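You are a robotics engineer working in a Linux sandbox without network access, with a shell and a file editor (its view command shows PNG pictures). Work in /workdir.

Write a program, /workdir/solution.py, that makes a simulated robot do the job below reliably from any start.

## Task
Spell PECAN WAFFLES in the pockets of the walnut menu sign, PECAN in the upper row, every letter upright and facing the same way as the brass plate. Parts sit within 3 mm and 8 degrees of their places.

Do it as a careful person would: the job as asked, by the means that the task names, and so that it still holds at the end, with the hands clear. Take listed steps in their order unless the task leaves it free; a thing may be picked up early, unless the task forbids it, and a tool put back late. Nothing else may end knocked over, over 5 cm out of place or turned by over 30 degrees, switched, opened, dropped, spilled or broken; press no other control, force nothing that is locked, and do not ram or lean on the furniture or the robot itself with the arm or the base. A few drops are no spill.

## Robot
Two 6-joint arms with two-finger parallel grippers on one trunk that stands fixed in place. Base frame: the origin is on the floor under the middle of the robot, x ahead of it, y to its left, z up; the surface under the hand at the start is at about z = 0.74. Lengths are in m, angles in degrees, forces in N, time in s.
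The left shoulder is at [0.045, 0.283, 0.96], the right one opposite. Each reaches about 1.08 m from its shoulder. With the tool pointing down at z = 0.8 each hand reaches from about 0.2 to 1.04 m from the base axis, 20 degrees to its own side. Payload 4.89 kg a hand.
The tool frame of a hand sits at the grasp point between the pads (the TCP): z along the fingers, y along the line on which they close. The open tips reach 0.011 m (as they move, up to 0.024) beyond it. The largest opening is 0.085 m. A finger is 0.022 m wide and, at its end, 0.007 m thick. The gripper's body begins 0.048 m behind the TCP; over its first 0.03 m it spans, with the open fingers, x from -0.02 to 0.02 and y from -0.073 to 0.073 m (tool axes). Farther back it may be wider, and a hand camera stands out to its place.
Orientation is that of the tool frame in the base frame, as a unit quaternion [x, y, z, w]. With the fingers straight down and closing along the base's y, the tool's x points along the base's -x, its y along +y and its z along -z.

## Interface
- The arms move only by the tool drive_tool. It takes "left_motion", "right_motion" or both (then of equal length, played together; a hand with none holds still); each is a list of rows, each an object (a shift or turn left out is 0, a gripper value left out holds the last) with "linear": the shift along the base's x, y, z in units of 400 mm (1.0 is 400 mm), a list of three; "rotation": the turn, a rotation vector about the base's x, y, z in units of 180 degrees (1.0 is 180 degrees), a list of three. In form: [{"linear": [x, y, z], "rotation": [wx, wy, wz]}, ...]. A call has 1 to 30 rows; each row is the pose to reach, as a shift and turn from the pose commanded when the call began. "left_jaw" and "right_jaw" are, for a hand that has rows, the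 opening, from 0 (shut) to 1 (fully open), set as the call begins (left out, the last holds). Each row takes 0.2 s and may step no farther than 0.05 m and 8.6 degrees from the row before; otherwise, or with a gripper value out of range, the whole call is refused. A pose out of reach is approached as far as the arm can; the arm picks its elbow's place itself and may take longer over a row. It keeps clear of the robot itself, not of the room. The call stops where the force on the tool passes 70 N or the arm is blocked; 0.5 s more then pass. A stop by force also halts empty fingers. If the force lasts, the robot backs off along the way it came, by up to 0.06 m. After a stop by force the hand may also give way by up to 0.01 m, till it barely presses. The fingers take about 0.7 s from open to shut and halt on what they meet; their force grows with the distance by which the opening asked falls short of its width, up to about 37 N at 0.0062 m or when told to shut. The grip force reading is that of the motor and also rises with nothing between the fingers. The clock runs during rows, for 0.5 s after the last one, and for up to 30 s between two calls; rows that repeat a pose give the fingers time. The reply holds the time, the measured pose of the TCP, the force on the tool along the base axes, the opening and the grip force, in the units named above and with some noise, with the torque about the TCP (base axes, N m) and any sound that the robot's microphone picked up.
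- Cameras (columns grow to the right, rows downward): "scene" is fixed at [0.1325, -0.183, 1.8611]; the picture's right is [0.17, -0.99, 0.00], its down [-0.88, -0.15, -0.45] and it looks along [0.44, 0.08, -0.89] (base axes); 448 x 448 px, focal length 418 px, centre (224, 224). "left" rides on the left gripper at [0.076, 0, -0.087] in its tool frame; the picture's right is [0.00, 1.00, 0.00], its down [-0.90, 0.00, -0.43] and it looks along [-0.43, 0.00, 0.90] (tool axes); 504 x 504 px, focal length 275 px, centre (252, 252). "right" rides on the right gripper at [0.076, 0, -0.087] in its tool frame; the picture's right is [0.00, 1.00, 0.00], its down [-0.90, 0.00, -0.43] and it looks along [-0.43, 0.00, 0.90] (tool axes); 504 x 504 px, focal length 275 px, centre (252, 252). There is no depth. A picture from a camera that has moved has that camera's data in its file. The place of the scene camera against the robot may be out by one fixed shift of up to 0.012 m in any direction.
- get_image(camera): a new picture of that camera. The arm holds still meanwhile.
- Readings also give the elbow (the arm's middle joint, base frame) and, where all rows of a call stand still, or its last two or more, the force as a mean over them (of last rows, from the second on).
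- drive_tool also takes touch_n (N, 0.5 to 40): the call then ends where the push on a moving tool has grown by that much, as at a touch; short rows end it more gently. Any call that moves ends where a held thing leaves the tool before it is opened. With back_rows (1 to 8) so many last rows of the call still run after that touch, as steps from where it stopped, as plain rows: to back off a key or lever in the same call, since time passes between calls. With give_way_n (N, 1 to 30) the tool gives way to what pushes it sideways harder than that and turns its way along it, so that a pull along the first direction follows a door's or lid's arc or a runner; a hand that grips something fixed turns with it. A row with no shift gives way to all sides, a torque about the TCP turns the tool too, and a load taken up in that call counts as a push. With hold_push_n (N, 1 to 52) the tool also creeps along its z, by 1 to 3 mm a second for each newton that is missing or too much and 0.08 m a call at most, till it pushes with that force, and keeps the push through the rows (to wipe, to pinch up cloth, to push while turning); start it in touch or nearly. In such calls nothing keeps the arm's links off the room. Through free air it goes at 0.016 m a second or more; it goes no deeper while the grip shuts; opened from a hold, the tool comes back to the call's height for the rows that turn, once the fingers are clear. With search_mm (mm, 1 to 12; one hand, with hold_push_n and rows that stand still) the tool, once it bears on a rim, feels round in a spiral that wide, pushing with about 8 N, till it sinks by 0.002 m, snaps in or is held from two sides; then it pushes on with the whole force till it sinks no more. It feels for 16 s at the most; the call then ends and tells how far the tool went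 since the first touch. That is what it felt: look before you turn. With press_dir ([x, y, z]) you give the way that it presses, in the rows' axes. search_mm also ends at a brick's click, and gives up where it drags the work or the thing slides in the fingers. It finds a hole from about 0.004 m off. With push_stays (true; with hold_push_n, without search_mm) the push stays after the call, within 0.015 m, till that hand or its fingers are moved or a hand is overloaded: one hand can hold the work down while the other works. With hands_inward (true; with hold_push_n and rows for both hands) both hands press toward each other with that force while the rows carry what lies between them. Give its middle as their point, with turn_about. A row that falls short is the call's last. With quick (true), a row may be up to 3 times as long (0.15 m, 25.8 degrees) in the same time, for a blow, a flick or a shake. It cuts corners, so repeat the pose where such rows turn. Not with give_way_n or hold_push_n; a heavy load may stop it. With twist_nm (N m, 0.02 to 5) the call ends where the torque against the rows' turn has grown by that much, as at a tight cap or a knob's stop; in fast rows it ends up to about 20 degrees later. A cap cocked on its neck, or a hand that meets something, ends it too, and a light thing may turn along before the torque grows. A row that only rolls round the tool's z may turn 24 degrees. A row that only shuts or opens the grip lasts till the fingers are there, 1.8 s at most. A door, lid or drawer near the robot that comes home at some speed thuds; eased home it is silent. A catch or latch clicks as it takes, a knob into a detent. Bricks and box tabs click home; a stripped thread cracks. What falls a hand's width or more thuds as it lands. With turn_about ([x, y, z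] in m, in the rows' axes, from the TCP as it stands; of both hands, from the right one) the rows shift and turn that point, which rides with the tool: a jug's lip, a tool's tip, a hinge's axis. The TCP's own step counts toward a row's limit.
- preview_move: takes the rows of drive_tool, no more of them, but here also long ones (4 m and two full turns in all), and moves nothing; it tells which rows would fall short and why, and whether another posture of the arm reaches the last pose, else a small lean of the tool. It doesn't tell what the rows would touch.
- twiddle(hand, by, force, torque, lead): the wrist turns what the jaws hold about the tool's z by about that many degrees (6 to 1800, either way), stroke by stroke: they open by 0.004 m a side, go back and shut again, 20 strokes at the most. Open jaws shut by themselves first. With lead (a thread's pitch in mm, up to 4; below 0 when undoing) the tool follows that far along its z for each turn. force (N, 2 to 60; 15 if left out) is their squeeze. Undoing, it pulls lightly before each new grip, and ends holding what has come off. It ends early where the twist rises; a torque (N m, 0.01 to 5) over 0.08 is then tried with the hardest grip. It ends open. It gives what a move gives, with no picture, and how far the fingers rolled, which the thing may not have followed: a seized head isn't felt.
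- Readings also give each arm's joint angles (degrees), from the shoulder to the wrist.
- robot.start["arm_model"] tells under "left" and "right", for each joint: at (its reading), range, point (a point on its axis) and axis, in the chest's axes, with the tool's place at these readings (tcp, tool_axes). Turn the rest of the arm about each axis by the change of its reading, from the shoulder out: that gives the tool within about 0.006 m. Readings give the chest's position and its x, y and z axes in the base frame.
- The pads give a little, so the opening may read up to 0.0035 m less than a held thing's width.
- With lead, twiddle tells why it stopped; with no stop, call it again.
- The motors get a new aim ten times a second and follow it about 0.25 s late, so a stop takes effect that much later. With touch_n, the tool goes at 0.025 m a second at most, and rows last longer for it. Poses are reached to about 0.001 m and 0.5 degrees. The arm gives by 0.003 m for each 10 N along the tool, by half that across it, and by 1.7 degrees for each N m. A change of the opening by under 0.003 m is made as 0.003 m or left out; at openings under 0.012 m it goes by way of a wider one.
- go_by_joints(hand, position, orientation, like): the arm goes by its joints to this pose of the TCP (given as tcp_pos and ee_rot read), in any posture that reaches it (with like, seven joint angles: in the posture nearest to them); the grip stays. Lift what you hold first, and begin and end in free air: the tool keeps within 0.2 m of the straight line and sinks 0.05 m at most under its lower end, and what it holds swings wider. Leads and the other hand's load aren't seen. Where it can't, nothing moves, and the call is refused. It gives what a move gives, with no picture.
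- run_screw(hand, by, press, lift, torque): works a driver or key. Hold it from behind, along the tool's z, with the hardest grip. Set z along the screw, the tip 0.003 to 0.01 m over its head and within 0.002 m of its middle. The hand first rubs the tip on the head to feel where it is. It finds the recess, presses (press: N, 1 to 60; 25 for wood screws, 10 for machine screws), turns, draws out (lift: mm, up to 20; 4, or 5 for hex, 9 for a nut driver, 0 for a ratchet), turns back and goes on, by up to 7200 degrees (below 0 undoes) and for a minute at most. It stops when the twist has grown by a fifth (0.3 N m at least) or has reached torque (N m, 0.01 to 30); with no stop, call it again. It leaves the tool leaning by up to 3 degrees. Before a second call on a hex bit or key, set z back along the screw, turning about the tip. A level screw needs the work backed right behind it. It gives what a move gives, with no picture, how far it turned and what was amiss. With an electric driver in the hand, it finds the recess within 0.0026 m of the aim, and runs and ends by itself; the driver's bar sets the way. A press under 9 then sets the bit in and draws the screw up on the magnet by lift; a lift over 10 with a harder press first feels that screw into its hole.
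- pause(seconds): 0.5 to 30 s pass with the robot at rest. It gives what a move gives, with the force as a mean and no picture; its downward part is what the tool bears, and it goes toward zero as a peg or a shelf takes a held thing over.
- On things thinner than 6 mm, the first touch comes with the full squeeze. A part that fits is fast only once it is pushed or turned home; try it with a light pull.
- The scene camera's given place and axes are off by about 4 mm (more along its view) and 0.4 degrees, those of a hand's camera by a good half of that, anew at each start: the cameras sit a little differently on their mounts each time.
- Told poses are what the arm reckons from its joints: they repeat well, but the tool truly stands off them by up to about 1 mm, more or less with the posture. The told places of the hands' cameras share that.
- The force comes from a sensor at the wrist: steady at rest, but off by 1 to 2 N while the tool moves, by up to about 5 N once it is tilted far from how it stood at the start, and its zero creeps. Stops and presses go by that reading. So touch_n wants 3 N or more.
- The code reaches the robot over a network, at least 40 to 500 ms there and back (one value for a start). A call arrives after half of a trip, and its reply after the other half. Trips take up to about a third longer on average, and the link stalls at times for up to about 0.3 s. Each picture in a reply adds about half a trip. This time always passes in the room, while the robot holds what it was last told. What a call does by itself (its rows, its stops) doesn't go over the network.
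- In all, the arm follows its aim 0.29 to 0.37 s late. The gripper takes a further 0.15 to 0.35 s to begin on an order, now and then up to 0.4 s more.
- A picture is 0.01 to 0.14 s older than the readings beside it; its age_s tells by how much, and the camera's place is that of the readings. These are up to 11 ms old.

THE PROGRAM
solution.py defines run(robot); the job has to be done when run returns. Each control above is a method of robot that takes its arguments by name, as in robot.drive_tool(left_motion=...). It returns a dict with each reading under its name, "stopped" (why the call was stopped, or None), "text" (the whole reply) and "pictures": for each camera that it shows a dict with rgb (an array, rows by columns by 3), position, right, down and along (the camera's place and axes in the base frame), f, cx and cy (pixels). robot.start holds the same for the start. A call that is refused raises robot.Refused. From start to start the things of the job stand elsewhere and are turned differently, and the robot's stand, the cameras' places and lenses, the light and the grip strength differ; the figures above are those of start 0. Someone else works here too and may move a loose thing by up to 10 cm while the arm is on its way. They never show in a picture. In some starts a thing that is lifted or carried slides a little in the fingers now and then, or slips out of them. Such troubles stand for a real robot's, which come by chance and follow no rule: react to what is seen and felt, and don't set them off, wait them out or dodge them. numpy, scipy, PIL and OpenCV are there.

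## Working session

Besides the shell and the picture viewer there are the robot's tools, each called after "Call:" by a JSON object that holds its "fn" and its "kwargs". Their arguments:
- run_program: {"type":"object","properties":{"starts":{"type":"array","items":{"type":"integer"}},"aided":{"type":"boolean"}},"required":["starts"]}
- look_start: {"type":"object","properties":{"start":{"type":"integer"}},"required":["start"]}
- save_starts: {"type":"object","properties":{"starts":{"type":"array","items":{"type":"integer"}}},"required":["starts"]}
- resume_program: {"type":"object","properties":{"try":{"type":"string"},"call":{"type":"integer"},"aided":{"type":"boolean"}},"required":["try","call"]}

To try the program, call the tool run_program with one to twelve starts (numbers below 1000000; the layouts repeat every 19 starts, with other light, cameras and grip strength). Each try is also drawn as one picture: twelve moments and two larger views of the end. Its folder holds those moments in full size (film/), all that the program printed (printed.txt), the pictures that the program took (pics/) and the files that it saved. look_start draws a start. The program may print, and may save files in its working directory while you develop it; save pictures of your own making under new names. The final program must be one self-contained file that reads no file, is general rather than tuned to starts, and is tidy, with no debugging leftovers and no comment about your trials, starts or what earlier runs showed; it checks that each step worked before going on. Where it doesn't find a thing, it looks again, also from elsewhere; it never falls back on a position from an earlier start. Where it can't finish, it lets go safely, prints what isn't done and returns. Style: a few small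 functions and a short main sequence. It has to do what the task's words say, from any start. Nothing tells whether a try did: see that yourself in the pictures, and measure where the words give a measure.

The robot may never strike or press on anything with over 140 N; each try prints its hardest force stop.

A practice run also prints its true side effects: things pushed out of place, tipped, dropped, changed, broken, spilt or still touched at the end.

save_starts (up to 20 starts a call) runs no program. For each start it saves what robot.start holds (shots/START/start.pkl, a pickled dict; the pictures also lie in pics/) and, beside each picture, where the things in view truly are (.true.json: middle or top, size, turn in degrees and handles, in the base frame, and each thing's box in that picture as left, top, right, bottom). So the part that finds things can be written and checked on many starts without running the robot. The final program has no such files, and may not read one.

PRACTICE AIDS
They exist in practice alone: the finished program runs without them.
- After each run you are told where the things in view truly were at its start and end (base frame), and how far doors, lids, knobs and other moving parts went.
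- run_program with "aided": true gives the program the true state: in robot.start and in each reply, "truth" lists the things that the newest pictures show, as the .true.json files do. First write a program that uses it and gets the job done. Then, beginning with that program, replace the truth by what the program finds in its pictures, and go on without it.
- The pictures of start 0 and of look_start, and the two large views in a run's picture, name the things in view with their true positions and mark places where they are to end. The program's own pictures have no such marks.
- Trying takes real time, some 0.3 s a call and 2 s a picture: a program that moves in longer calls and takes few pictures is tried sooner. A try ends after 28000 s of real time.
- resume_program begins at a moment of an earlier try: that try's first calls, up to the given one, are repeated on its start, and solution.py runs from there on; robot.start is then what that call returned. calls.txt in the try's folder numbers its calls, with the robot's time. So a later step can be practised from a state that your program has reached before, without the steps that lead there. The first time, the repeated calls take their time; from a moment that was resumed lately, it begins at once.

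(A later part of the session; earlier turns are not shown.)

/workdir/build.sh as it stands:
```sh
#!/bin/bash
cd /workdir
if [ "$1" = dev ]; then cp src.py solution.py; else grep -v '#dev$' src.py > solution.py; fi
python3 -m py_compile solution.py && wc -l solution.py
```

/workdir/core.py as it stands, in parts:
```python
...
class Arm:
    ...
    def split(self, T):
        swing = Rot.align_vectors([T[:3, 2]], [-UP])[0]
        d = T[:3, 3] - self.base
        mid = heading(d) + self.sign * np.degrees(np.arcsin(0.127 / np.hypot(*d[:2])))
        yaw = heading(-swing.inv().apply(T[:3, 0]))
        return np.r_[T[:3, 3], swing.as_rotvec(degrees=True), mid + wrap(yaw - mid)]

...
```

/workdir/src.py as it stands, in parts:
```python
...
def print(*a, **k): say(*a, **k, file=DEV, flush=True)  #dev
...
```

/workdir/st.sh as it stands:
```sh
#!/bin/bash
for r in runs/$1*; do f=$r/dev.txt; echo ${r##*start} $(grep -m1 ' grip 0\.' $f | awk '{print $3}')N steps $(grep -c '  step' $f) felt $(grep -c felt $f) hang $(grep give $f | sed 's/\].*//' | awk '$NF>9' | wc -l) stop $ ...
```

Call:
{"fn": "run_program", "kwargs": {"starts": [41,44,45,48,50,52]}}

```text
start 41: the program ran to its end; ended at 1581 s after 741 calls; force stops 0; side effects: none; picture: runs/018_start41/film.png
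truly, at the start (base frame, m): letter a tile middle [0.54, 0.227, 0.775], turned 165.0 degrees; letter a tile middle [0.572, 0.464, 0.747], turned -177.0 degrees; letter c tile middle [0.515, 0.385, 0.775], turned -27.0 degrees; letter e tile middle [0.632, 0.376, 0.809], turned -82.0 degrees; letter e tile middle [0.64, 0.321, 0.809], turned -82.0 degrees; letter f tile middle [0.647, 0.265, 0.809], turned -82.0 degrees; letter f tile middle [0.654, 0.21, 0.809], turned -82.0 degrees; letter l tile middle [0.641, -0.238, 0.781], turned -82.0 degrees; letter n tile middle [0.601, -0.47, 0.767], turned -159.0 degrees; letter p tile middle [0.619, -0.361, 0.775], turned -169.0 degrees; letter s tile middle [0.72, -0.284, 0.809], turned -82.0 degrees; letter w tile middle [0.735, -0.395, 0.809], turned -82.0 degrees; letter r tile middle [0.713, -0.228, 0.809], turned -82.0 degrees; letter t tile middle [0.727, -0.339, 0.809], turned -82.0 degrees; left letter holder middle [0.608, 0.288, 0.77], turned -82.0 degrees; letter o tile middle [0.656, -0.349, 0.781], turned -82.0 degrees
truly, at the end (base frame, m): letter a tile middle [0.587, 0.061, 0.787], turned -82.0 degrees; letter a tile middle [0.659, -0.054, 0.821], turned -82.0 degrees; letter c tile middle [0.549, 0.044, 0.769], turned -83.0 degrees; letter e tile middle [0.648, 0.027, 0.821], turned -83.0 degrees; letter e tile middle [0.608, -0.101, 0.787], turned -82.0 degrees; letter f tile middle [0.592, 0.02, 0.787], turned -83.0 degrees; letter f tile middle [0.598, -0.021, 0.787], turned -82.0 degrees; letter l tile middle [0.603, -0.062, 0.787], turned -83.0 degrees; letter n tile middle [0.664, -0.095, 0.821], turned -83.0 degrees; letter p tile middle [0.642, 0.067, 0.821], turned -82.0 degrees;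 letter s tile middle [0.613, -0.142, 0.787], turned -82.0 degrees; letter w tile middle [0.582, 0.101, 0.787], turned -82.0 degrees
missing ['C'] searches 18

start 44: the program ran to its end; ended at 998 s after 534 calls; force stops 0; side effects: none; picture: runs/018_start44/film.png
truly, at the start (base frame, m): letter a tile middle [0.631, 0.318, 0.775], turned 21.0 degrees; letter a tile middle [0.623, 0.436, 0.775], turned -46.0 degrees; letter c tile middle [0.622, 0.25, 0.775], turned 91.0 degrees; letter e tile middle [0.752, 0.382, 0.809], turned -97.0 degrees; letter e tile middle [0.745, 0.327, 0.809], turned -97.0 degrees; letter f tile middle [0.739, 0.271, 0.809], turned -97.0 degrees; letter f tile middle [0.732, 0.215, 0.809], turned -97.0 degrees; letter l tile middle [0.61, -0.216, 0.781], turned -97.0 degrees; letter n tile middle [0.5, -0.332, 0.767], turned 3.0 degrees; letter p tile middle [0.539, -0.282, 0.775], turned 114.0 degrees; letter s tile middle [0.675, -0.279, 0.809], turned -97.0 degrees; letter w tile middle [0.662, -0.391, 0.809], turned -97.0 degrees; letter r tile middle [0.682, -0.224, 0.809], turned -97.0 degrees; walnut menu sign middle [0.649, 0.002, 0.778], turned -97.0 degrees; sign board middle [0.691, -0.002, 0.744], turned -97.0 degrees; letter b tile middle [0.667, 0.279, 0.781], turned -97.0 degrees
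truly, at the end (base frame, m): letter a tile middle [0.691, 0.149, 0.759], turned 175.0 degrees; letter a tile middle [0.629, 0.087, 0.787], turned -96.0 degrees; letter c tile middle [0.684, 0.244, 0.788], turned 83.0 degrees; letter e tile middle [0.68, 0.041, 0.821], turned -96.0 degrees; letter e tile middle [0.611, -0.076, 0.787], turned -96.0 degrees; letter f tile middle [0.621, 0.006, 0.787], turned -96.0 degrees; letter f tile middle [0.625, 0.046, 0.787], turned -97.0 degrees; letter l tile middle [0.616, -0.036, 0.787], turned -97.0 degrees; letter n tile middle [0.666, -0.083, 0.821], turned -97.0 degrees; letter p tile middle [0.686, 0.081, 0.821], turned -96.0 degrees; letter s tile middle [0.606, -0.116, 0.787], turned -97.0 degrees; letter w tile middle [0.635, 0.128, 0.787], turned -97.0 degrees
missing ['C', 'A'] searches 23

start 45: the program ran to its end; ended at 1276 s after 624 calls; force stops 0; side effects: none; picture: runs/018_start45/film.png
truly, at the start (base frame, m): letter a tile middle [0.685, 0.463, 0.767], turned 160.0 degrees; letter a tile middle [0.61, 0.467, 0.747], turned 174.0 degrees; letter c tile middle [0.634, 0.212, 0.775], turned 138.0 degrees; letter e tile middle [0.74, 0.4, 0.809], turned -88.0 degrees; letter e tile middle [0.743, 0.345, 0.809], turned -88.0 degrees; letter f tile middle [0.745, 0.289, 0.809], turned -88.0 degrees; letter f tile middle [0.747, 0.233, 0.809], turned -88.0 degrees; letter l tile middle [0.603, -0.2, 0.767], turned 124.0 degrees; letter n tile middle [0.607, -0.414, 0.767], turned 60.0 degrees; letter p tile middle [0.642, -0.241, 0.775], turned 91.0 degrees; letter s tile middle [0.766, -0.265, 0.809], turned -88.0 degrees; letter w tile middle [0.771, -0.377, 0.809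], turned -88.0 degrees; letter b tile middle [0.673, 0.286, 0.781], turned -88.0 degrees; left letter holder middle [0.708, 0.315, 0.77], turned -88.0 degrees; walnut menu sign middle [0.697, 0.009, 0.778], turned -88.0 degrees; sign board middle [0.74, 0.011, 0.744], turned -88.0 degrees
truly, at the end (base frame, m): letter a tile middle [0.665, 0.09, 0.787], turned -88.0 degrees; letter a tile middle [0.726, -0.03, 0.821], turned -88.0 degrees; letter c tile middle [0.725, 0.01, 0.821], turned -88.0 degrees; letter e tile middle [0.723, 0.051, 0.821], turned -88.0 degrees; letter e tile middle [0.672, -0.073, 0.787], turned -88.0 degrees; letter f tile middle [0.668, 0.009, 0.787], turned -87.0 degrees; letter f tile middle [0.668, 0.05, 0.787], turned -88.0 degrees; letter l tile middle [0.67, -0.033, 0.787], turned -88.0 degrees; letter n tile middle [0.728, -0.071, 0.821], turned -88.0 degrees; letter p tile middle [0.721, 0.092, 0.821], turned -88.0 degrees; letter s tile middle [0.674, -0.121, 0.787], turned -88.0 degrees; letter w tile middle [0.664, 0.13, 0.787], turned -88.0 degrees
missing ['S'] searches 17

start 48: the program ran to its end; ended at 1115 s after 488 calls; force stops 0; side effects: none; picture: runs/018_start48/film.png
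truly, at the start (base frame, m): letter a tile middle [0.657, 0.474, 0.747], turned 173.0 degrees; letter a tile middle [0.611, 0.227, 0.775], turned -99.0 degrees; letter c tile middle [0.66, 0.233, 0.781], turned -90.0 degrees; letter e tile middle [0.733, 0.401, 0.809], turned -90.0 degrees; letter e tile middle [0.732, 0.345, 0.809], turned -90.0 degrees; letter f tile middle [0.732, 0.289, 0.809], turned -90.0 degrees; letter f tile middle [0.732, 0.233, 0.809], turned -90.0 degrees; letter l tile middle [0.66, -0.209, 0.781], turned -90.0 degrees; letter n tile middle [0.601, -0.229, 0.775], turned -105.0 degrees; letter p tile middle [0.57, -0.34, 0.767], turned -104.0 degrees; letter s tile middle [0.732, -0.265, 0.809], turned -90.0 degrees; letter w tile middle [0.732, -0.377, 0.809], turned -90.0 degrees; walnut menu sign middle [0.674, 0.012, 0.778], turned -90.0 degrees; letter r tile middle [0.732, -0.209, 0.809], turned -90.0 degrees; letter b tile middle [0.66, 0.289, 0.781], turned -90.0 degrees; sign board middle [0.717, 0.012, 0.744], turned -90.0 degrees
truly, at the end (base frame, m): letter a tile middle [0.701, -0.03, 0.821], turned -90.0 degrees; letter a tile middle [0.645, 0.094, 0.787], turned -90.0 degrees; letter c tile middle [0.701, 0.011, 0.821], turned -90.0 degrees; letter e tile middle [0.701, 0.052, 0.821], turned -91.0 degrees; letter e tile middle [0.645, -0.07, 0.787], turned -90.0 degrees; letter f tile middle [0.645, 0.012, 0.787], turned -91.0 degrees; letter f tile middle [0.645, 0.052, 0.787], turned -90.0 degrees; letter l tile middle [0.645, -0.03, 0.787], turned -90.0 degrees; letter n tile middle [0.656, -0.09, 0.82], turned -90.0 degrees; letter p tile middle [0.702, 0.093, 0.821], turned -90.0 degrees; letter s tile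 middle [0.644, -0.112, 0.787], turned -90.0 degrees; letter w tile middle [0.645, 0.134, 0.787], turned -90.0 degrees
missing ['N'] searches 14

start 50: the program ran to its end; ended at 3107 s after 1571 calls; force stops 0; side effects: letter p1 on the floor; picture: runs/018_start50/film.png
truly, at the start (base frame, m): letter a tile middle [0.69, 0.186, 0.775], turned -102.0 degrees; letter a tile middle [0.659, 0.07, 0.775], turned -79.0 degrees; letter c tile middle [0.69, 0.016, 0.781], turned -101.0 degrees; letter e tile middle [0.793, 0.167, 0.809], turned -101.0 degrees; letter e tile middle [0.782, 0.112, 0.809], turned -101.0 degrees; letter f tile middle [0.771, 0.057, 0.809], turned -101.0 degrees; letter f tile middle [0.76, 0.002, 0.809], turned -101.0 degrees; letter l tile middle [0.603, -0.417, 0.781], turned -101.0 degrees; letter n tile middle [0.469, -0.54, 0.747], turned -68.0 degrees; letter p tile middle [0.476, -0.611, 0.767], turned 61.0 degrees; letter s tile middle [0.662, -0.486, 0.809], turned -101.0 degrees; letter w tile middle [0.64, -0.596, 0.809], turned -101.0 degrees; letter r tile middle [0.673, -0.431, 0.809], turned -101.0 degrees; letter t tile middle [0.651, -0.541, 0.809], turned -101.0 degrees; letter o tile middle [0.581, -0.527, 0.781], turned -101.0 degrees; right letter holder middle [0.622, -0.507, 0.77], turned -101.0 degrees
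truly, at the end (base frame, m): letter a tile middle [0.678, -0.249, 0.821], turned -101.0 degrees; letter a tile middle [0.648, -0.118, 0.787], turned -102.0 degrees; letter c tile middle [0.686, -0.208, 0.821], turned -102.0 degrees; letter e tile middle [0.694, -0.168, 0.821], turned -101.0 degrees; letter e tile middle [0.506, -0.191, 0.747], turned 15.0 degrees; letter f tile middle [0.639, -0.158, 0.787], turned -101.0 degrees; letter f tile middle [0.632, -0.198, 0.787], turned -101.0 degrees; letter l tile middle [0.608, -0.313, 0.787], turned 79.0 degrees; letter n tile middle [0.453, -0.366, 0.767], turned -101.0 degrees; letter s tile middle [0.51, -0.03, 0.748], turned -101.0 degrees; letter w tile middle [0.649, -0.311, 0.835], turned -101.0 degrees; letter o tile middle [0.581, -0.527, 0.781], turned -101.0 degrees; letter t tile middle [0.651, -0.541, 0.809], turned -101.0 degrees; right letter holder middle [0.622, -0.507, 0.77], turned -101.0 degrees
missing ['W', 'L', 'E', 'S', 'P', 'N'] searches 59

start 52: the program ran to its end; ended at 1775 s after 861 calls; force stops 0; side effects: none; picture: runs/018_start52/film.png
truly, at the start (base frame, m): letter a tile middle [0.681, 0.423, 0.747], turned -124.0 degrees; letter a tile middle [0.645, 0.296, 0.775], turned -163.0 degrees; letter c tile middle [0.66, 0.181, 0.775], turned 101.0 degrees; letter e tile middle [0.744, 0.354, 0.809], turned -77.0 degrees; letter e tile middle [0.757, 0.299, 0.809], turned -77.0 degrees; letter f tile middle [0.77, 0.245, 0.809], turned -77.0 degrees; letter f tile middle [0.783, 0.19, 0.809], turned -77.0 degrees; letter l tile middle [0.743, -0.264, 0.775], turned 158.0 degrees; letter n tile middle [0.785, -0.361, 0.775], turned -52.0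 degrees; letter p tile middle [0.804, -0.453, 0.775], turned -159.0 degrees; letter s tile middle [0.898, -0.294, 0.809], turned -77.0 degrees; letter w tile middle [0.924, -0.403, 0.809], turned -77.0 degrees; letter b tile middle [0.7, 0.228, 0.781], turned -77.0 degrees; walnut menu sign middle [0.777, -0.038, 0.778], turned -77.0 degrees; left letter holder middle [0.729, 0.264, 0.77], turned -77.0 degrees; letter r tile middle [0.885, -0.24, 0.809], turned -77.0 degrees
truly, at the end (base frame, m): letter a tile middle [0.811, -0.072, 0.821], turned -78.0 degrees; letter a tile middle [0.731, 0.035, 0.787], turned -78.0 degrees; letter c tile middle [0.803, -0.032, 0.821], turned -78.0 degrees; letter e tile middle [0.793, 0.007, 0.821], turned -77.0 degrees; letter e tile middle [0.766, -0.125, 0.787], turned -77.0 degrees; letter f tile middle [0.676, 0.126, 0.755], turned 128.0 degrees; letter f tile middle [0.74, -0.005, 0.787], turned -77.0 degrees; letter l tile middle [0.757, -0.086, 0.787], turned -77.0 degrees; letter n tile middle [0.821, -0.112, 0.821], turned -77.0 degrees; letter p tile middle [0.785, 0.048, 0.821], turned -77.0 degrees; letter s tile middle [0.775, -0.164, 0.787], turned -77.0 degrees; letter w tile middle [0.722, 0.075, 0.787], turned -77.0 degrees
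missing ['F'] searches 26
```

```bash
cd /workdir && ./build.sh; ./st.sh 018 | cut -c1-120; ls -la runs/018*/log.pkl | awk '{print $5,$9}'; cat > dr.py <<'E'
import re,sys,glob
for r in sorted(glob.glob('runs/%s*'%sys.argv[1])):
    print('\n==',r[-2:],end=' '); seen=[]; last=''; on=0
    for ln in open(r+'/dev.txt'):
        ln=' '.join(ln.split()); o=None
        if ln.startswith('scan'):
            new=[]
            for t in ln.split()[2:]:
                v=[int(x) for x in re.findall(r'-?\d+',t)[:3]]
                if not any(t[:2]==a and max(abs(p-q) for p,q in zip(v,b))<5 for a,b in seen) and not (t[1]=='(' and t[0].isupper() and v[2] in (47,81) and 'tilt' not in t): new.append(t); seen.append((t[:2],v))
            o='s'+(ln.split()[1]+' '+' '.join(new) if new else '') if on else None
        elif ln.startswith('DROP'): on=1; o='\n  DROP %s %s'%(cur,ln[8:].replace('.',''))
        elif ln.startswith('step'):
            w=ln.split(); cur=w[1][0]
            if on: o='%s%s%s'%(w[1],w[2][0],w[4]) if w[1][1]!='(' or 'tilt' in w[1] else w[1][0]
        elif on and ln.startswith(('no step','gone','examined','refused','stop:','short','Stopped','nudge')): o=ln[:34] if not ln.startswith(('stop:','short')) else ln[:5]
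        if o and o not in last[-3:]: print(o,end='; ')
        if o: last=list(last)+[o]
E
python3 dr.py 018
```

```text
972 solution.py
41 20.8N steps 25 felt 0 hang 1 stop 0 short 0 refused 0 drop 6 lost 6 gone 0 nostep 0 find 1 notouch 0 conf
44 21.6N steps 13 felt 1 hang 3 stop 1 short 0 refused 0 drop 2 lost 3 gone 0 nostep 8 find 1 notouch 0 conf
45 36.0N steps 19 felt 0 hang 1 stop 0 short 0 refused 0 drop 5 lost 5 gone 0 nostep 0 find 1 notouch 0 conf
48 25.0N steps 14 felt 0 hang 1 stop 0 short 0 refused 0 drop 2 lost 2 gone 0 nostep 0 find 1 notouch 0 conf
50 24.3N steps 48 felt 0 hang 0 stop 13 short 0 refused 12 drop 16 lost 17 gone 4 nostep 0 find 1 notouch 0 conf 0.24#11
52 26.6N steps 25 felt 2 hang 1 stop 3 short 0 refused 0 drop 4 lost 7 gone 1 nostep 7 find 1 notouch 0 conf 0.71#103 0.
39454330 runs/018_start41/log.pkl
46662820 runs/018_start44/log.pkl
39268510 runs/018_start45/log.pkl
33600121 runs/018_start48/log.pkl
95416684 runs/018_start50/log.pkl
59931455 runs/018_start52/log.pkl

== 41 
  DROP W [ 31 -224 185]; s#30 W=(-110,-272,11,tilt5); W=(-110,-272,11,tilt5)r42; W=(-170,0,7)r46; W; A; F; 
  DROP F [ 1 103 184]; s#50 f>(-138,113,17); examined f>(-138,113,17); examined F>(-139,114,17); F>(-139,114,17)l20; F>(-170,1,17)r23; F; L; E; S; 
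  DROP S [ -6 -161 184]; s#80 a_(-143,-243,7); examined A_(9,482,7); examined S_(-143,-241,7); S_(-143,-241,7)r47; S; P; E; C; 
  DROP C [-58 412 184]; s#103 A_(9,485,7) a_(-86,370,15); examined C_(-86,371,15); C_(-86,371,15)l28; C; 
  DROP C [-34 0 185]; s; A_(9,485,7)l47; A; N; 
  DROP N [ -83 -445 184]; s#173 n_(-80,-436,15,tilt14); examined N_(-80,-437,15,tilt14); N_(-80,-437,15,tilt14)r47; N; s; 
== 44 
  DROP A [-44 218 185]; s#34 a_(26,148,19); A; F; L; E; S; P; C; stop:; s; 
  DROP C [-24 149 186]; examined a_(27,148,19); examined a_(27,147,19); examined a_(26,149,19); no step a_(26,149,19); s; no step a_(25,150,19); no step a_(25,149,19); N; 
== 45 
  DROP E [ -2 45 184]; s#50 E(-4,46,61); E; S; 
  DROP S [ -29 -123 183]; s; examined A_(-73,459,7); s#65 N(-107,-419,27); s#77 A_(-71,461,7); P; E; 
  DROP E [ 59 389 184]; s#119 E=(67,390,59); E=(67,390,59)l42; 
  DROP E [-84 141 184]; s#125 E=(-94,119,13,tilt14); E=(-94,119,13,tilt14)l46; E; 
  DROP E [-50 25 184]; s#134 a_(-109,4,12,tilt6); examined f_(-109,3,12,tilt6); f_(-109,3,12,tilt6)l47; examined E(-168,1,27); E; C; A_(-70,461,7)l47; A; N; s; 
== 48 
  DROP A [-137 118 184]; s#71 a>(-76,231,25); examined A>(-77,232,25); A>(-77,232,25)l23; A; N; 
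  DROP N [ 12 -106 185]; s; 
== 50 
  DROP W [ 11 -108 185]; gone j>(-29,-55,51) [0.3 0.27]; s; examined a_(-122,-368,7); examined N_(-119,-365,7); s#36 N_(-119,-366,7) P(-99,-436,27); s; A; F; 
  DROP F [-25 47 185]; s#90 f=(-28,-43,41); f=(-28,-43,41)r29; F=(-29,-44,41)r29; L; 
  DROP L [-26 -73 185]; s; s#116 l<(-30,-119,51); gone l<(-30,-119,51) [0.48 0.42]; examined l<(-30,-119,51); E; 
  DROP E [-127 -23 185]; s#170 E=(-311,-27,7); 
  DROP E [ 24 370 185]; gone A(-47,387,35) [0.1 0.24]; s#176 E=(-83,376,20,tilt6); E=(-311,-27,7)r46; E; stop:; refused 4; S; 
  DROP S [-148 149 185]; s#205 E(-171,-2,27) y_(-181,166,7); examined y_(-183,166,7); examined S_(-179,166,7); S_(-179,166,7)r47; S; stop:; refused 4; 
  DROP S [-73 -22 185]; s#224 S(-74,-22,35); stop:; refused 4; s#235 a_(-181,138,7); P; 
  DROP P [-101 -436 185]; s#241 a_(-223,-489,7); examined a_(-183,139,7); examined S_(-179,138,7); examined P_(-226,-489,7); P_(-226,-489,7)r47; 
  DROP P [-196 -448 185]; s#250 a_(-212,-502,7); examined P_(-211,-500,7); P_(-211,-500,7)r47; 
  DROP P [-214 -469 185]; s; s#269 S_(-180,138,7); E; 
  DROP E [-94 16 185]; s#311 a_(-151,-22,7); E=(-82,376,19,tilt5)r35; 
  DROP E [-129 134 185]; s#317 E=(-241,63,7); E=(-241,63,7)r46; E; C; examined e_(-150,-21,7); s; s#337 e_(-149,-22,7); s#345 a_(-121,396,7); examined a_(-123,396,7); examined A_(-119,395,7); A_(-119,395,7)l47; s#353 A_(-121,396,7); A_(-121,396,7)l47; 
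  DROP A [-158 24 185]; s#359 A=(-120,179,7); A=(-120,179,7)r46; A; 
  DROP A [-122 -164 185]; s#368 a_(-141,-119,7); examined A_(-141,-121,7); A_(-141,-121,7)r47; A; 
  DROP A [ 15 -50 185]; gone F(-27,-1,47) [0.13 0.39]; s#378 a_(-13,-14,82,tilt9); examined A_(-13,-12,82,tilt9); A_(-13,-12,82,tilt9)r28; A; N_(-121,-368,7)r30; N_(-170,-200,7)r47; N; stop:; refused 3; 
  DROP N [ -87 -151 185]; s#406 N=(-113,-62,13,tilt14); N=(-113,-62,13,tilt14)r50; N=(-170,-200,7)r46; N; stop:; refused 3; s#422 e_(-153,-17,7); 
== 52 
  DROP A [-29 89 185]; s#34 A=(-15,40,41); A=(-15,40,41)r50; A=(-170,2,7)r46; A; F; stop:; s#54 F=(-61,184,15); no step F=(-61,184,15); s; no step F=(-60,183,15); no step F=(-59,183,15); no step F=(-60,183,15); L; E; 
  DROP E [-87 -49 185]; s#95 a_(-121,-82,7); 
  DROP E [ 2 344 185]; s; examined A_(11,469,7); examined e_(-120,-79,7); examined e_(-121,-79,7); examined e_(-119,-80,7); e_(-119,-80,7)r47; examined E(-170,-2,27); E; S; P; s#125 O(-8,-331,41) N(-62,-314,35); s; s#137 A_(10,469,7); s#141 T(63,-331,69); s#153 a_(-52,357,27,tilt17); examined a_(-54,357,27,tilt17); examined l_(-52,357,27,tilt17); l_(-52,357,27,tilt17)l30; 
  DROP l [-95 241 185]; gone C(-65,241,35) [0.2 0.14]; s#162 c(-38,247,36,tilt21); examined C(-37,248,36,tilt21); s; s#175 C(-39,248,37,tilt21) a_(-333,272,7); examined e_(-332,271,7); examined e_(-332,273,7); examined e_(-332,272,7); e_(-332,272,7)l30; stop:; s#184 a_(-174,-4,7); examined a_(-175,-1,7); examined e_(-175,-6,7); examined e_(-176,-6,7); e_(-176,-6,7)r47; examined E(-170,-1,27); E; C(-37,247,37,tilt21)l1; s; C(-37,246,36,tilt22)l3; A_(10,471,7)l47; A; stop:; s#214 R(63,-221,69) A(-71,-21,35); N; s; 
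```

```bash
cd /workdir && ls && wc -l src.py solution.py && sed -n 1,330p src.py
```

```text
__pycache__
ba.py
build.sh
collect.py
core.py
dr.py
dv.sh
e.py
ed.py
fake.py
fin.py
grip.py
head.py
ih.py
mont.py
ov.py
pics
runs
shots
solution.py
src.py
src_v1.py
src_v2.py
src_v3.py
st.sh
start0
t1.py
t10.py
t11.py
t2.py
t20.py
t21.py
t22.py
t23.py
t24.py
t25.py
t26.py
t27.py
t28.py
t29.py
t3.py
t30.py
t31.py
t32.py
t33.py
t34.py
t35.py
t36.py
t37.py
t38.py
t39.py
t4.py
t40.py
t41.py
t42.py
t43.py
t5.py
t6.py
t7.py
t8.py
t9.py
tiles.py
tmp
v.py
 1013 src.py
  972 solution.py
 1985 total
"""Spell PECAN WAFFLES in the pockets of the menu sign.

Poses are 4 x 4 matrices in the base frame; a box is a pose with its half sides.
The sign and the tiles have x towards their back, y to the reader's left and z up.
"""
from collections import namedtuple
from itertools import product

import cv2
import numpy as np
from numpy.linalg import inv, norm
from scipy.spatial import cKDTree
from scipy.spatial.transform import Rotation

X_AXIS, Y_AXIS, UP = np.eye(3)


class Stuck(Exception):
    """The job cannot go on."""


# ---------------------------------------------------------------- geometry

def pose(p=(0, 0, 0), R=np.eye(3)):
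    T = np.eye(4)
    T[:3, :3], T[:3, 3] = R, p
    return T


def turn(axis, degrees):
    return Rotation.from_rotvec(np.multiply(axis, degrees), degrees=True).as_matrix()


def nudge(T, x):
    return T @ pose(x[:3], Rotation.from_rotvec(x[3:]).as_matrix())


def raised(T, height):
    return pose(T[:3, 3] + height * UP, T[:3, :3])


def apply(T, X):
    return np.asarray(X) @ T[:3, :3].T + T[:3, 3]


def heading(v):
    return np.degrees(np.arctan2(v[1], v[0]))


def apart(A, B):
    """Distance and angle between two poses."""
    return norm(A[:3, 3] - B[:3, 3]), np.degrees(Rotation.from_matrix(A[:3, :3].T @ B[:3, :3]).magnitude())


def box(x, y, z):
    """A box from its limits in millimetres."""
    limits = np.array([x, y, z]) / 1000
    return pose(limits.mean(1)), abs(limits[:, 1] - limits[:, 0]) / 2


def placed(T, boxes):
    return [(T @ P, half) for P, half in boxes]


def edges(half, spacing):
    """Points along the edges of a box, with the normals of the two faces that meet at each."""
    rows = []
    for k, sa, sb in product(range(3), (-1, 1), (-1, 1)):
        along, a, b = np.roll(np.eye(3), -k, 0)
        for t in np.linspace(-0.8, 0.8, max(int(1.6 * half[k] / spacing), 2)):
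            rows.append(((t * along + sa * a + sb * b) * half, sa * a, sb * b))
    return np.array(rows).transpose(1, 0, 2)


def hidden(eye, X, boxes, beyond=1.0):
    """Which of the points lie behind one of the boxes."""
    T, half = (np.array(part) for part in zip(*boxes))
    start = (eye - T[:, None, :3, 3]) @ T[:, :3, :3]
    ray = (X - eye) @ T[:, :3, :3] + 1e-12
    near, far = (-half[:, None] - start) / ray, (half[:, None] - start) / ray
    enter, leave = np.minimum(near, far).max(-1), np.maximum(near, far).min(-1)
    return ((enter < leave) & (enter < beyond) & (leave > 0)).any(0)


def gap(boxes, others):
    """The least clearance between two sets of boxes; negative where they overlap."""
    (A, a), (B, b) = ((np.array(part) for part in zip(*group)) for group in (boxes, others))
    shift = A[:, None, :3, 3] - B[:, :3, 3]
    i, j = np.nonzero(norm(shift, axis=2) < norm(a, axis=1)[:, None] + norm(b, axis=1) + 0.02)
    P, Q = A[i, :3, :3].transpose(0, 2, 1), B[j, :3, :3].transpose(0, 2, 1)
    crossed = np.cross(P[:, :, None], Q[:, None]).reshape(-1, 9, 3) + 1e-9
    axes = np.concatenate([P, Q, crossed / norm(crossed, axis=2, keepdims=True)], 1).transpose(0, 2, 1)
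    room = abs(shift[i, j, None] @ axes) - a[i, None] @ abs(P @ axes) - b[j, None] @ abs(Q @ axes)
    return room.max((1, 2)).min(initial=0.02)


# ---------------------------------------------------------------- the equipment

TABLE_Z = 0.74
TILE, RELIEF = np.array([0.0071, 0.017, 0.027]), 0.0012
SIGN = [box((-52.4, 51.6), (-154, 154), (8, 12)), box((-50.6, 5.6), (-152.2, 152.2), (12, 34)),
        box((5.6, 49.6), (-112.2, 112.2), (12, 68))]
HOLDERS = [box(x, (y - 113, y + 113), (8, top)) for y in (-305, 305) for x, top in (((-33, 23), 24), ((23, 79), 52))]
BASES = [box((-1000, 1000), (-1000, 1000), (-50, 0)), box((-87, 173), (-430, 430), (0, 8))]
SIGN_DEPTH, HOLDER_DEPTH, PITCH = 0.014, 0.010, 0.041
POCKETS = [(letter, pose((x, ((len(word) - 1) / 2 - i) * PITCH, rim - SIGN_DEPTH + TILE[2])))
           for word, x, rim in (('WAFFLES', -0.028, 0.034), ('PECAN', 0.028, 0.068)) for i, letter in enumerate(word)]
LOOK_HEIGHT, CARRY_HEIGHT, SCAN_HEIGHT = 0.15, 0.185, 0.21

ALPHABET = 'ABCDEFGHIJKLMNOPQRSTUVWXYZ'
FLIPS = [pose(R=np.diag(d)) for d in ((1, 1, 1), (1, -1, -1), (-1, 1, -1), (-1, -1, 1))]
RESTS = [np.eye(3), turn(X_AXIS, 90), turn(Y_AXIS, 90)]
TILE_EDGES = edges(TILE, 0.002)
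Label = namedtuple('Label', 'T half step needs glyphs')
Grip = namedtuple('Grip', 'T width cost')


def label(T, half, step, needs, height, widest, stroke):
    """A printed face of a tile, which reading needs so many pixels a metre for, with the alphabet as it looks there."""
    shape = np.round(2 * np.array(half[::-1]) / step).astype(int) - 4
    grid = (np.indices(shape).reshape(2, -1).T - (shape - 1) / 2) * step
    glyphs = []
    for letter in ALPHABET:
        drawn = cv2.putText(np.zeros((320, 320), np.uint8), letter, (30, 270), cv2.FONT_HERSHEY_SIMPLEX, 10, 255, 1)
        line = np.argwhere(drawn)
        line = (line - (line.min(0) + line.max(0)) / 2) * height / np.ptp(line[:, 0])
        line[:, 1] *= min(1.19, widest / (np.ptp(line[:, 1]) + 1e-6))
        ink = np.clip((stroke / 2 - cKDTree(line).query(grid)[0]) / step + 0.5, 0, 1)
        ink = cv2.GaussianBlur(np.float32(ink.reshape(shape)), (0, 0), 1.25)
        glyphs.append((ink - ink.mean()) / norm(ink - ink.mean()))
    return Label(T, half, step, needs, glyphs)


LABELS = [label(pose((-TILE[0], 0, 0.008), [[0, 0, 1], [-1, 0, 0], [0, -1, 0]]),
                (0.016, 0.018), 0.0008, 500, 0.024, 0.0235, 0.0053),
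          label(pose((0, 0, TILE[2]), [[0, -1, 0], [-1, 0, 0], [0, 0, -1]]),
                (0.0088, 0.0068), 0.0004, 1100, 0.0084, 0.0115, 0.0013)]


def tip_reach(opening):
    """How far the fingertips reach beyond the TCP."""
    return np.sqrt(0.057 ** 2 - (opening / 2 - 0.005) ** 2) - 0.033


def gripper(opening, play=0.0):
    """The hand as boxes in its tool frame, with the fingers anywhere from opening to opening + play."""
    inner, y, z = 500 * opening, 500 * (opening + play), 1000 * tip_reach(opening)
    finger = [((-11, 11), (inner, y + 8), (z - 6, z)), ((-11, 11), (inner, y + 14), (z - 36, z - 6)),
              ((-15, 15), (inner, y + 24), (z - 50, z - 36)), ((-20, 20), (0.6 * inner, y + 33), (z - 75, z - 50))]
    return ([box(a, side * np.array(b), c) for a, b, c in finger for side in (-1, 1)]
            + [box((-20, 20), (-73, 73), (-110, -48)), box((-42, 42), (-45, 45), (-300, -62))])


CAMERA = box((40, 100), (-25, 25), (-125, -72))


def grips():
    """The ways to hold a tile, as tool poses in its frame: straight from a side, or slanting to tip it over."""
    for k, angle, side, depth in product(range(3), (0, 40, 90, 140, 180, 220, 270, 320), (1, -1), (0.024, 0.012)):
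        if angle % 90 and (k == 2 or depth < 0.02):
            continue
        y = side * np.eye(3)[k]
        z = turn(y, angle) @ (-UP if k < 2 else X_AXIS)
        inset = np.maximum(TILE - depth, 0.003 - TILE + 0.011 * np.sqrt(np.clip(1 - z * z, 0, 1)))
        relief = RELIEF * (k == 0)
        tip, width = -np.sign(z.round(3)) * inset - relief / 2 * X_AXIS, 2 * TILE[k] + relief
        cost = 0.3 * (depth < 0.02) + 0.2 * (k == 2)
        yield Grip(pose(tip - z * tip_reach(width), np.c_[np.cross(y, z), y, z]), width, cost)


GRIPS = list(grips())


# ---------------------------------------------------------------- seeing

PALE = np.float32([0.2, 0.3, 0.5])
YELLOW = np.float32([-1.2, 2.7, -1.1])  # parts the board from the walnut, in shadow as well
ON_THE_LEVEL = (0.005, 0.005, 1e-6, 1e-6, 1e-6, 0.1)


def camera_pose(picture):
    axes = np.array([picture[k] for k in ('right', 'down', 'along')]).T
    return pose(picture['position'], Rotation.from_matrix(axes).as_matrix())


class View:
    """A picture from a hand's camera, with the camera's corrected pose and the hand that hides part of it."""

    def __init__(self, picture, fix, hand):
        self.rgb = cv2.GaussianBlur(np.float32(picture['rgb']), (0, 0), 0.6)
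        self.f, self.centre = picture['f'], np.array([picture['cx'], picture['cy']]) - 0.5
        self.told = camera_pose(picture)
        self.T, self.hand = nudge(self.told, fix), hand
        self.eye = self.T[:3, 3]
        coarse = np.indices((self.rgb.shape[1] // 4, self.rgb.shape[0] // 4)).T * 4 + 1.5
        covered = hidden(self.eye, self.eye + self.rays(coarse.reshape(-1, 2)), hand).reshape(coarse.shape[:2])
        self.free = cv2.erode(np.uint8(~covered), np.ones((3, 3)), borderValue=0)

    def rays(self, uv):
        return np.c_[(uv - self.centre) / self.f, np.ones(len(uv))] @ self.T[:3, :3].T

    def pixels(self, X, T=None):
        T = self.T if T is None else T
        q = (X - T[:3, 3]) @ T[:3, :3]
        return q[..., :2] / np.maximum(q[..., 2:], 1e-3) * self.f + self.centre

    def sample(self, uv):
        return cv2.remap(self.rgb, np.float32(uv), None, cv2.INTER_LINEAR, borderMode=cv2.BORDER_REPLICATE)

    def shows(self, X, blockers=()):
        inside = (abs(self.pixels(X) - self.centre) < self.centre - 5).all(1)
        return inside & ~hidden(self.eye, X, self.hand + list(blockers))

    def flatten(self, T, half, step):
        """The picture laid on the xy plane of T, and where it is not hidden by the hand."""
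        grid = np.dstack(np.meshgrid(*(np.arange(step / 2 - h, h, step) for h in half), [0.0]))
        uv = np.float32(self.pixels(apply(T, grid)))
        return self.sample(uv), cv2.remap(self.free, (uv - 1.5) / 4, None, cv2.INTER_NEAREST) > 0


def find_edges(view, T, X, along, outward, reach, shade, tint=PALE):
    """For points on a model's edges: the nearby edge in the picture, its outward normal and its contrast.

    shade is 1 where the outside must be lighter, -1 where it must be darker and 0 where any change counts.
    """
    uv, ahead, outside = (view.pixels(apply(T, X + 0.002 * d)) for d in (0, along, outward))
    normal = (ahead - uv)[:, ::-1] * (1, -1)
    normal *= (np.sign((normal * (outside - uv)).sum(1)) / norm(normal, axis=1))[:, None]
    s = np.arange(-reach - 0.75, reach + 0.76, 0.25)
    line = view.sample(uv[:, None] + normal[:, None] * s[:, None])
    change, s, shade = line[:, 6:] - line[:, :-6], s[3:-3], np.reshape(shade, (-1, 1))
    slope = np.where(shade == 0, np.sqrt(np.square(change) @ PALE), shade * (change @ tint))
    peak = (slope * (1 - 0.3 * (s / reach) ** 2)).argmax(1)
    contrast = slope[np.arange(len(slope)), peak]
    weight = np.clip(slope - 0.6 * contrast[:, None], 1e-9, None) * (abs(s - s[peak, None]) <= 1.5)
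    return uv + normal * (weight @ s / weight.sum(1))[:, None], normal, contrast * (abs(s[peak]) < reach - 0.1)


def robust_step(misfit, weight, offset, sigma, scale):
    """The change that best cancels the misfit in pixels, while offset + change stays within about sigma."""
    x, stiff = np.zeros(len(sigma)), 1 / np.square(sigma)
    r = misfit(x)
    J = np.array([(misfit(1e-5 * e) - r) / 1e-5 for e in np.eye(len(x))]).T
    for _ in range(4):
        w = weight / (1 + ((r + J @ x) / scale) ** 2) ** 2
        x = -np.linalg.solve(J.T @ (w[:, None] * J) + np.diag(stiff), J.T @ (w * r) + stiff * offset)
    return x


def sign_outline(view, T, contents):
    """Points on the outline of the sign as the view shows it, with the directions along it and outward."""
    eye, parts = apply(inv(T), view.eye), []
    for P, half in SIGN:
        X, a, b = edges(half, 0.004)
        X = apply(P, X)
        rim = (a * (eye - X)).sum(1) * (b * (eye - X)).sum(1) < 0
        rim &= ~hidden(eye, X + 0.0005 * (a + b), SIGN + contents, np.inf) & view.shows(apply(T, X))
        parts.append(np.array([X, np.cross(a, b), a + b])[:, rim])
    return np.concatenate(parts, 1)


def fit_sign(views, T, contents, near=False, calibrating=False):
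    """The share of the sign's outline that fits the views, the sign's pose and the error of the camera's mount."""
    def moved(x):
        return nudge(T, np.r_[x[:3], 0, 0, x[3]])

    def misfit(x):
        return np.concatenate([((v.pixels(apply(moved(x), rim[0]), nudge(v.T, x[4:])) - uv) * normal).sum(1)
                               for (v, rim), (uv, normal, _) in zip(rims, found)])

    fix, rims = np.zeros(6), [(v, rim) for v in views if (rim := sign_outline(v, T, contents)).size > 250]
    if not rims:
        return 0, T, fix
    sigma = np.r_[(0.002, 0.002, 1e-6, 0.02) if near else (1, 1, 1e-6, 1), [1e-7] * 6]
    for reach in (6, 3, 2) if near else (14, 10, 7, 5, 3, 2, 2):
        if calibrating:
            sigma[2], sigma[4:] = 0.0005 if reach < 3 else 1e-5, (0.004, 0.004, 0.008, 0.008, 0.008, 0.008)
            for v, _ in rims:
                v.T = nudge(v.told, fix)
        found = [find_edges(v, T, *rim, reach, 1, YELLOW) for v, rim in rims]
        strong = np.concatenate([contrast > 12 for _, _, contrast in found])
        x = robust_step(misfit, strong, calibrating * np.r_[0, 0, T[2, 3] - TABLE_Z, 0, fix], sigma, reach / 3)
        share = np.mean(strong & (abs(misfit(x)) < 1))
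        T, fix = moved(x), fix + x[4:]
    return share, T, fix


def sign_guesses(view):
    """Poses of the sign that would explain a dark patch of its size in the view."""
    green = cv2.medianBlur(np.uint8(view.rgb[..., 1]), 7)
    for level in range(40, 200, 15):
        for contour in cv2.findContours(np.uint8(green < level), cv2.RETR_LIST, cv2.CHAIN_APPROX_NONE)[0]:
            rays = view.rays(contour[:, 0])
            if len(contour) < 200 or rays[:, 2].max() > -0.3:
                continue
            outline = np.float32(1000 * (view.eye + rays * (TABLE_Z + 0.035 - view.eye[2]) / rays[:, 2:])[:, :2])
            (x, y), (a, b), angle = cv2.minAreaRect(outline)
            if 280 < max(a, b) < 330 and 80 < min(a, b) < 150 and cv2.contourArea(outline) > 0.7 * a * b:
                for back in (0, 180):
                    yield pose((x / 1000, y / 1000, TABLE_Z), turn(UP, angle + 90 * (a > b) + back))


def level_slopes(views, centre, z, n, step):
    """The mean slope of paleness, when the views are laid on the level plane at height z."""
    slope, count = np.zeros((n, n, 2), np.float32), np.zeros((n, n, 1), np.float32)
    for view in views:
        image, seen = view.flatten(pose((*centre[:2], z)), (n * step / 2,) * 2, step)
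        pale = np.log(image[..., 2] + 60)
        g = np.dstack([cv2.Sobel(pale, -1, 1, 0), cv2.Sobel(pale, -1, 0, 1)]) / 4
        slope += g * seen[..., None] / (np.hypot(g[..., :1], g[..., 1:]) + 0.12)
        count += seen[..., None]
    return slope / (np.maximum(count, 1) + 0.5)


def tile_guesses(views, centre, radius, step=0.0015):
    """Poses at which a tile's upper face stands out as a pale rectangle in all views, the clearest first."""
    n = 2 * int(radius / step)
    best, which, poses = np.zeros((n, n), np.float32), np.zeros((n, n), int), []
    shapes = [turn(UP, quarter) @ rest for rest in RESTS for quarter in (0, 90)]
    for height in np.arange(0.015, 0.112, 0.004):
        slope = level_slopes(views, centre, centre[2] + height, n, step)
        for yaw in np.arange(0, 90, 7.5):
            M = cv2.getRotationMatrix2D(((n - 1) / 2,) * 2, yaw, 1)
            gx, gy = cv2.split(cv2.transform(cv2.warpAffine(slope, M, (n, n)), M[:, :2]))
            for R in shapes:
                half = abs(R) @ TILE
                if 2 * half[2] > height + 0.004:
                    continue
                i, j = np.round(half[:2] / step).astype(int)
                sx, sy = cv2.blur(gx, (1, 2 * j - 1)), cv2.blur(gy, (2 * i - 1, 1))
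```

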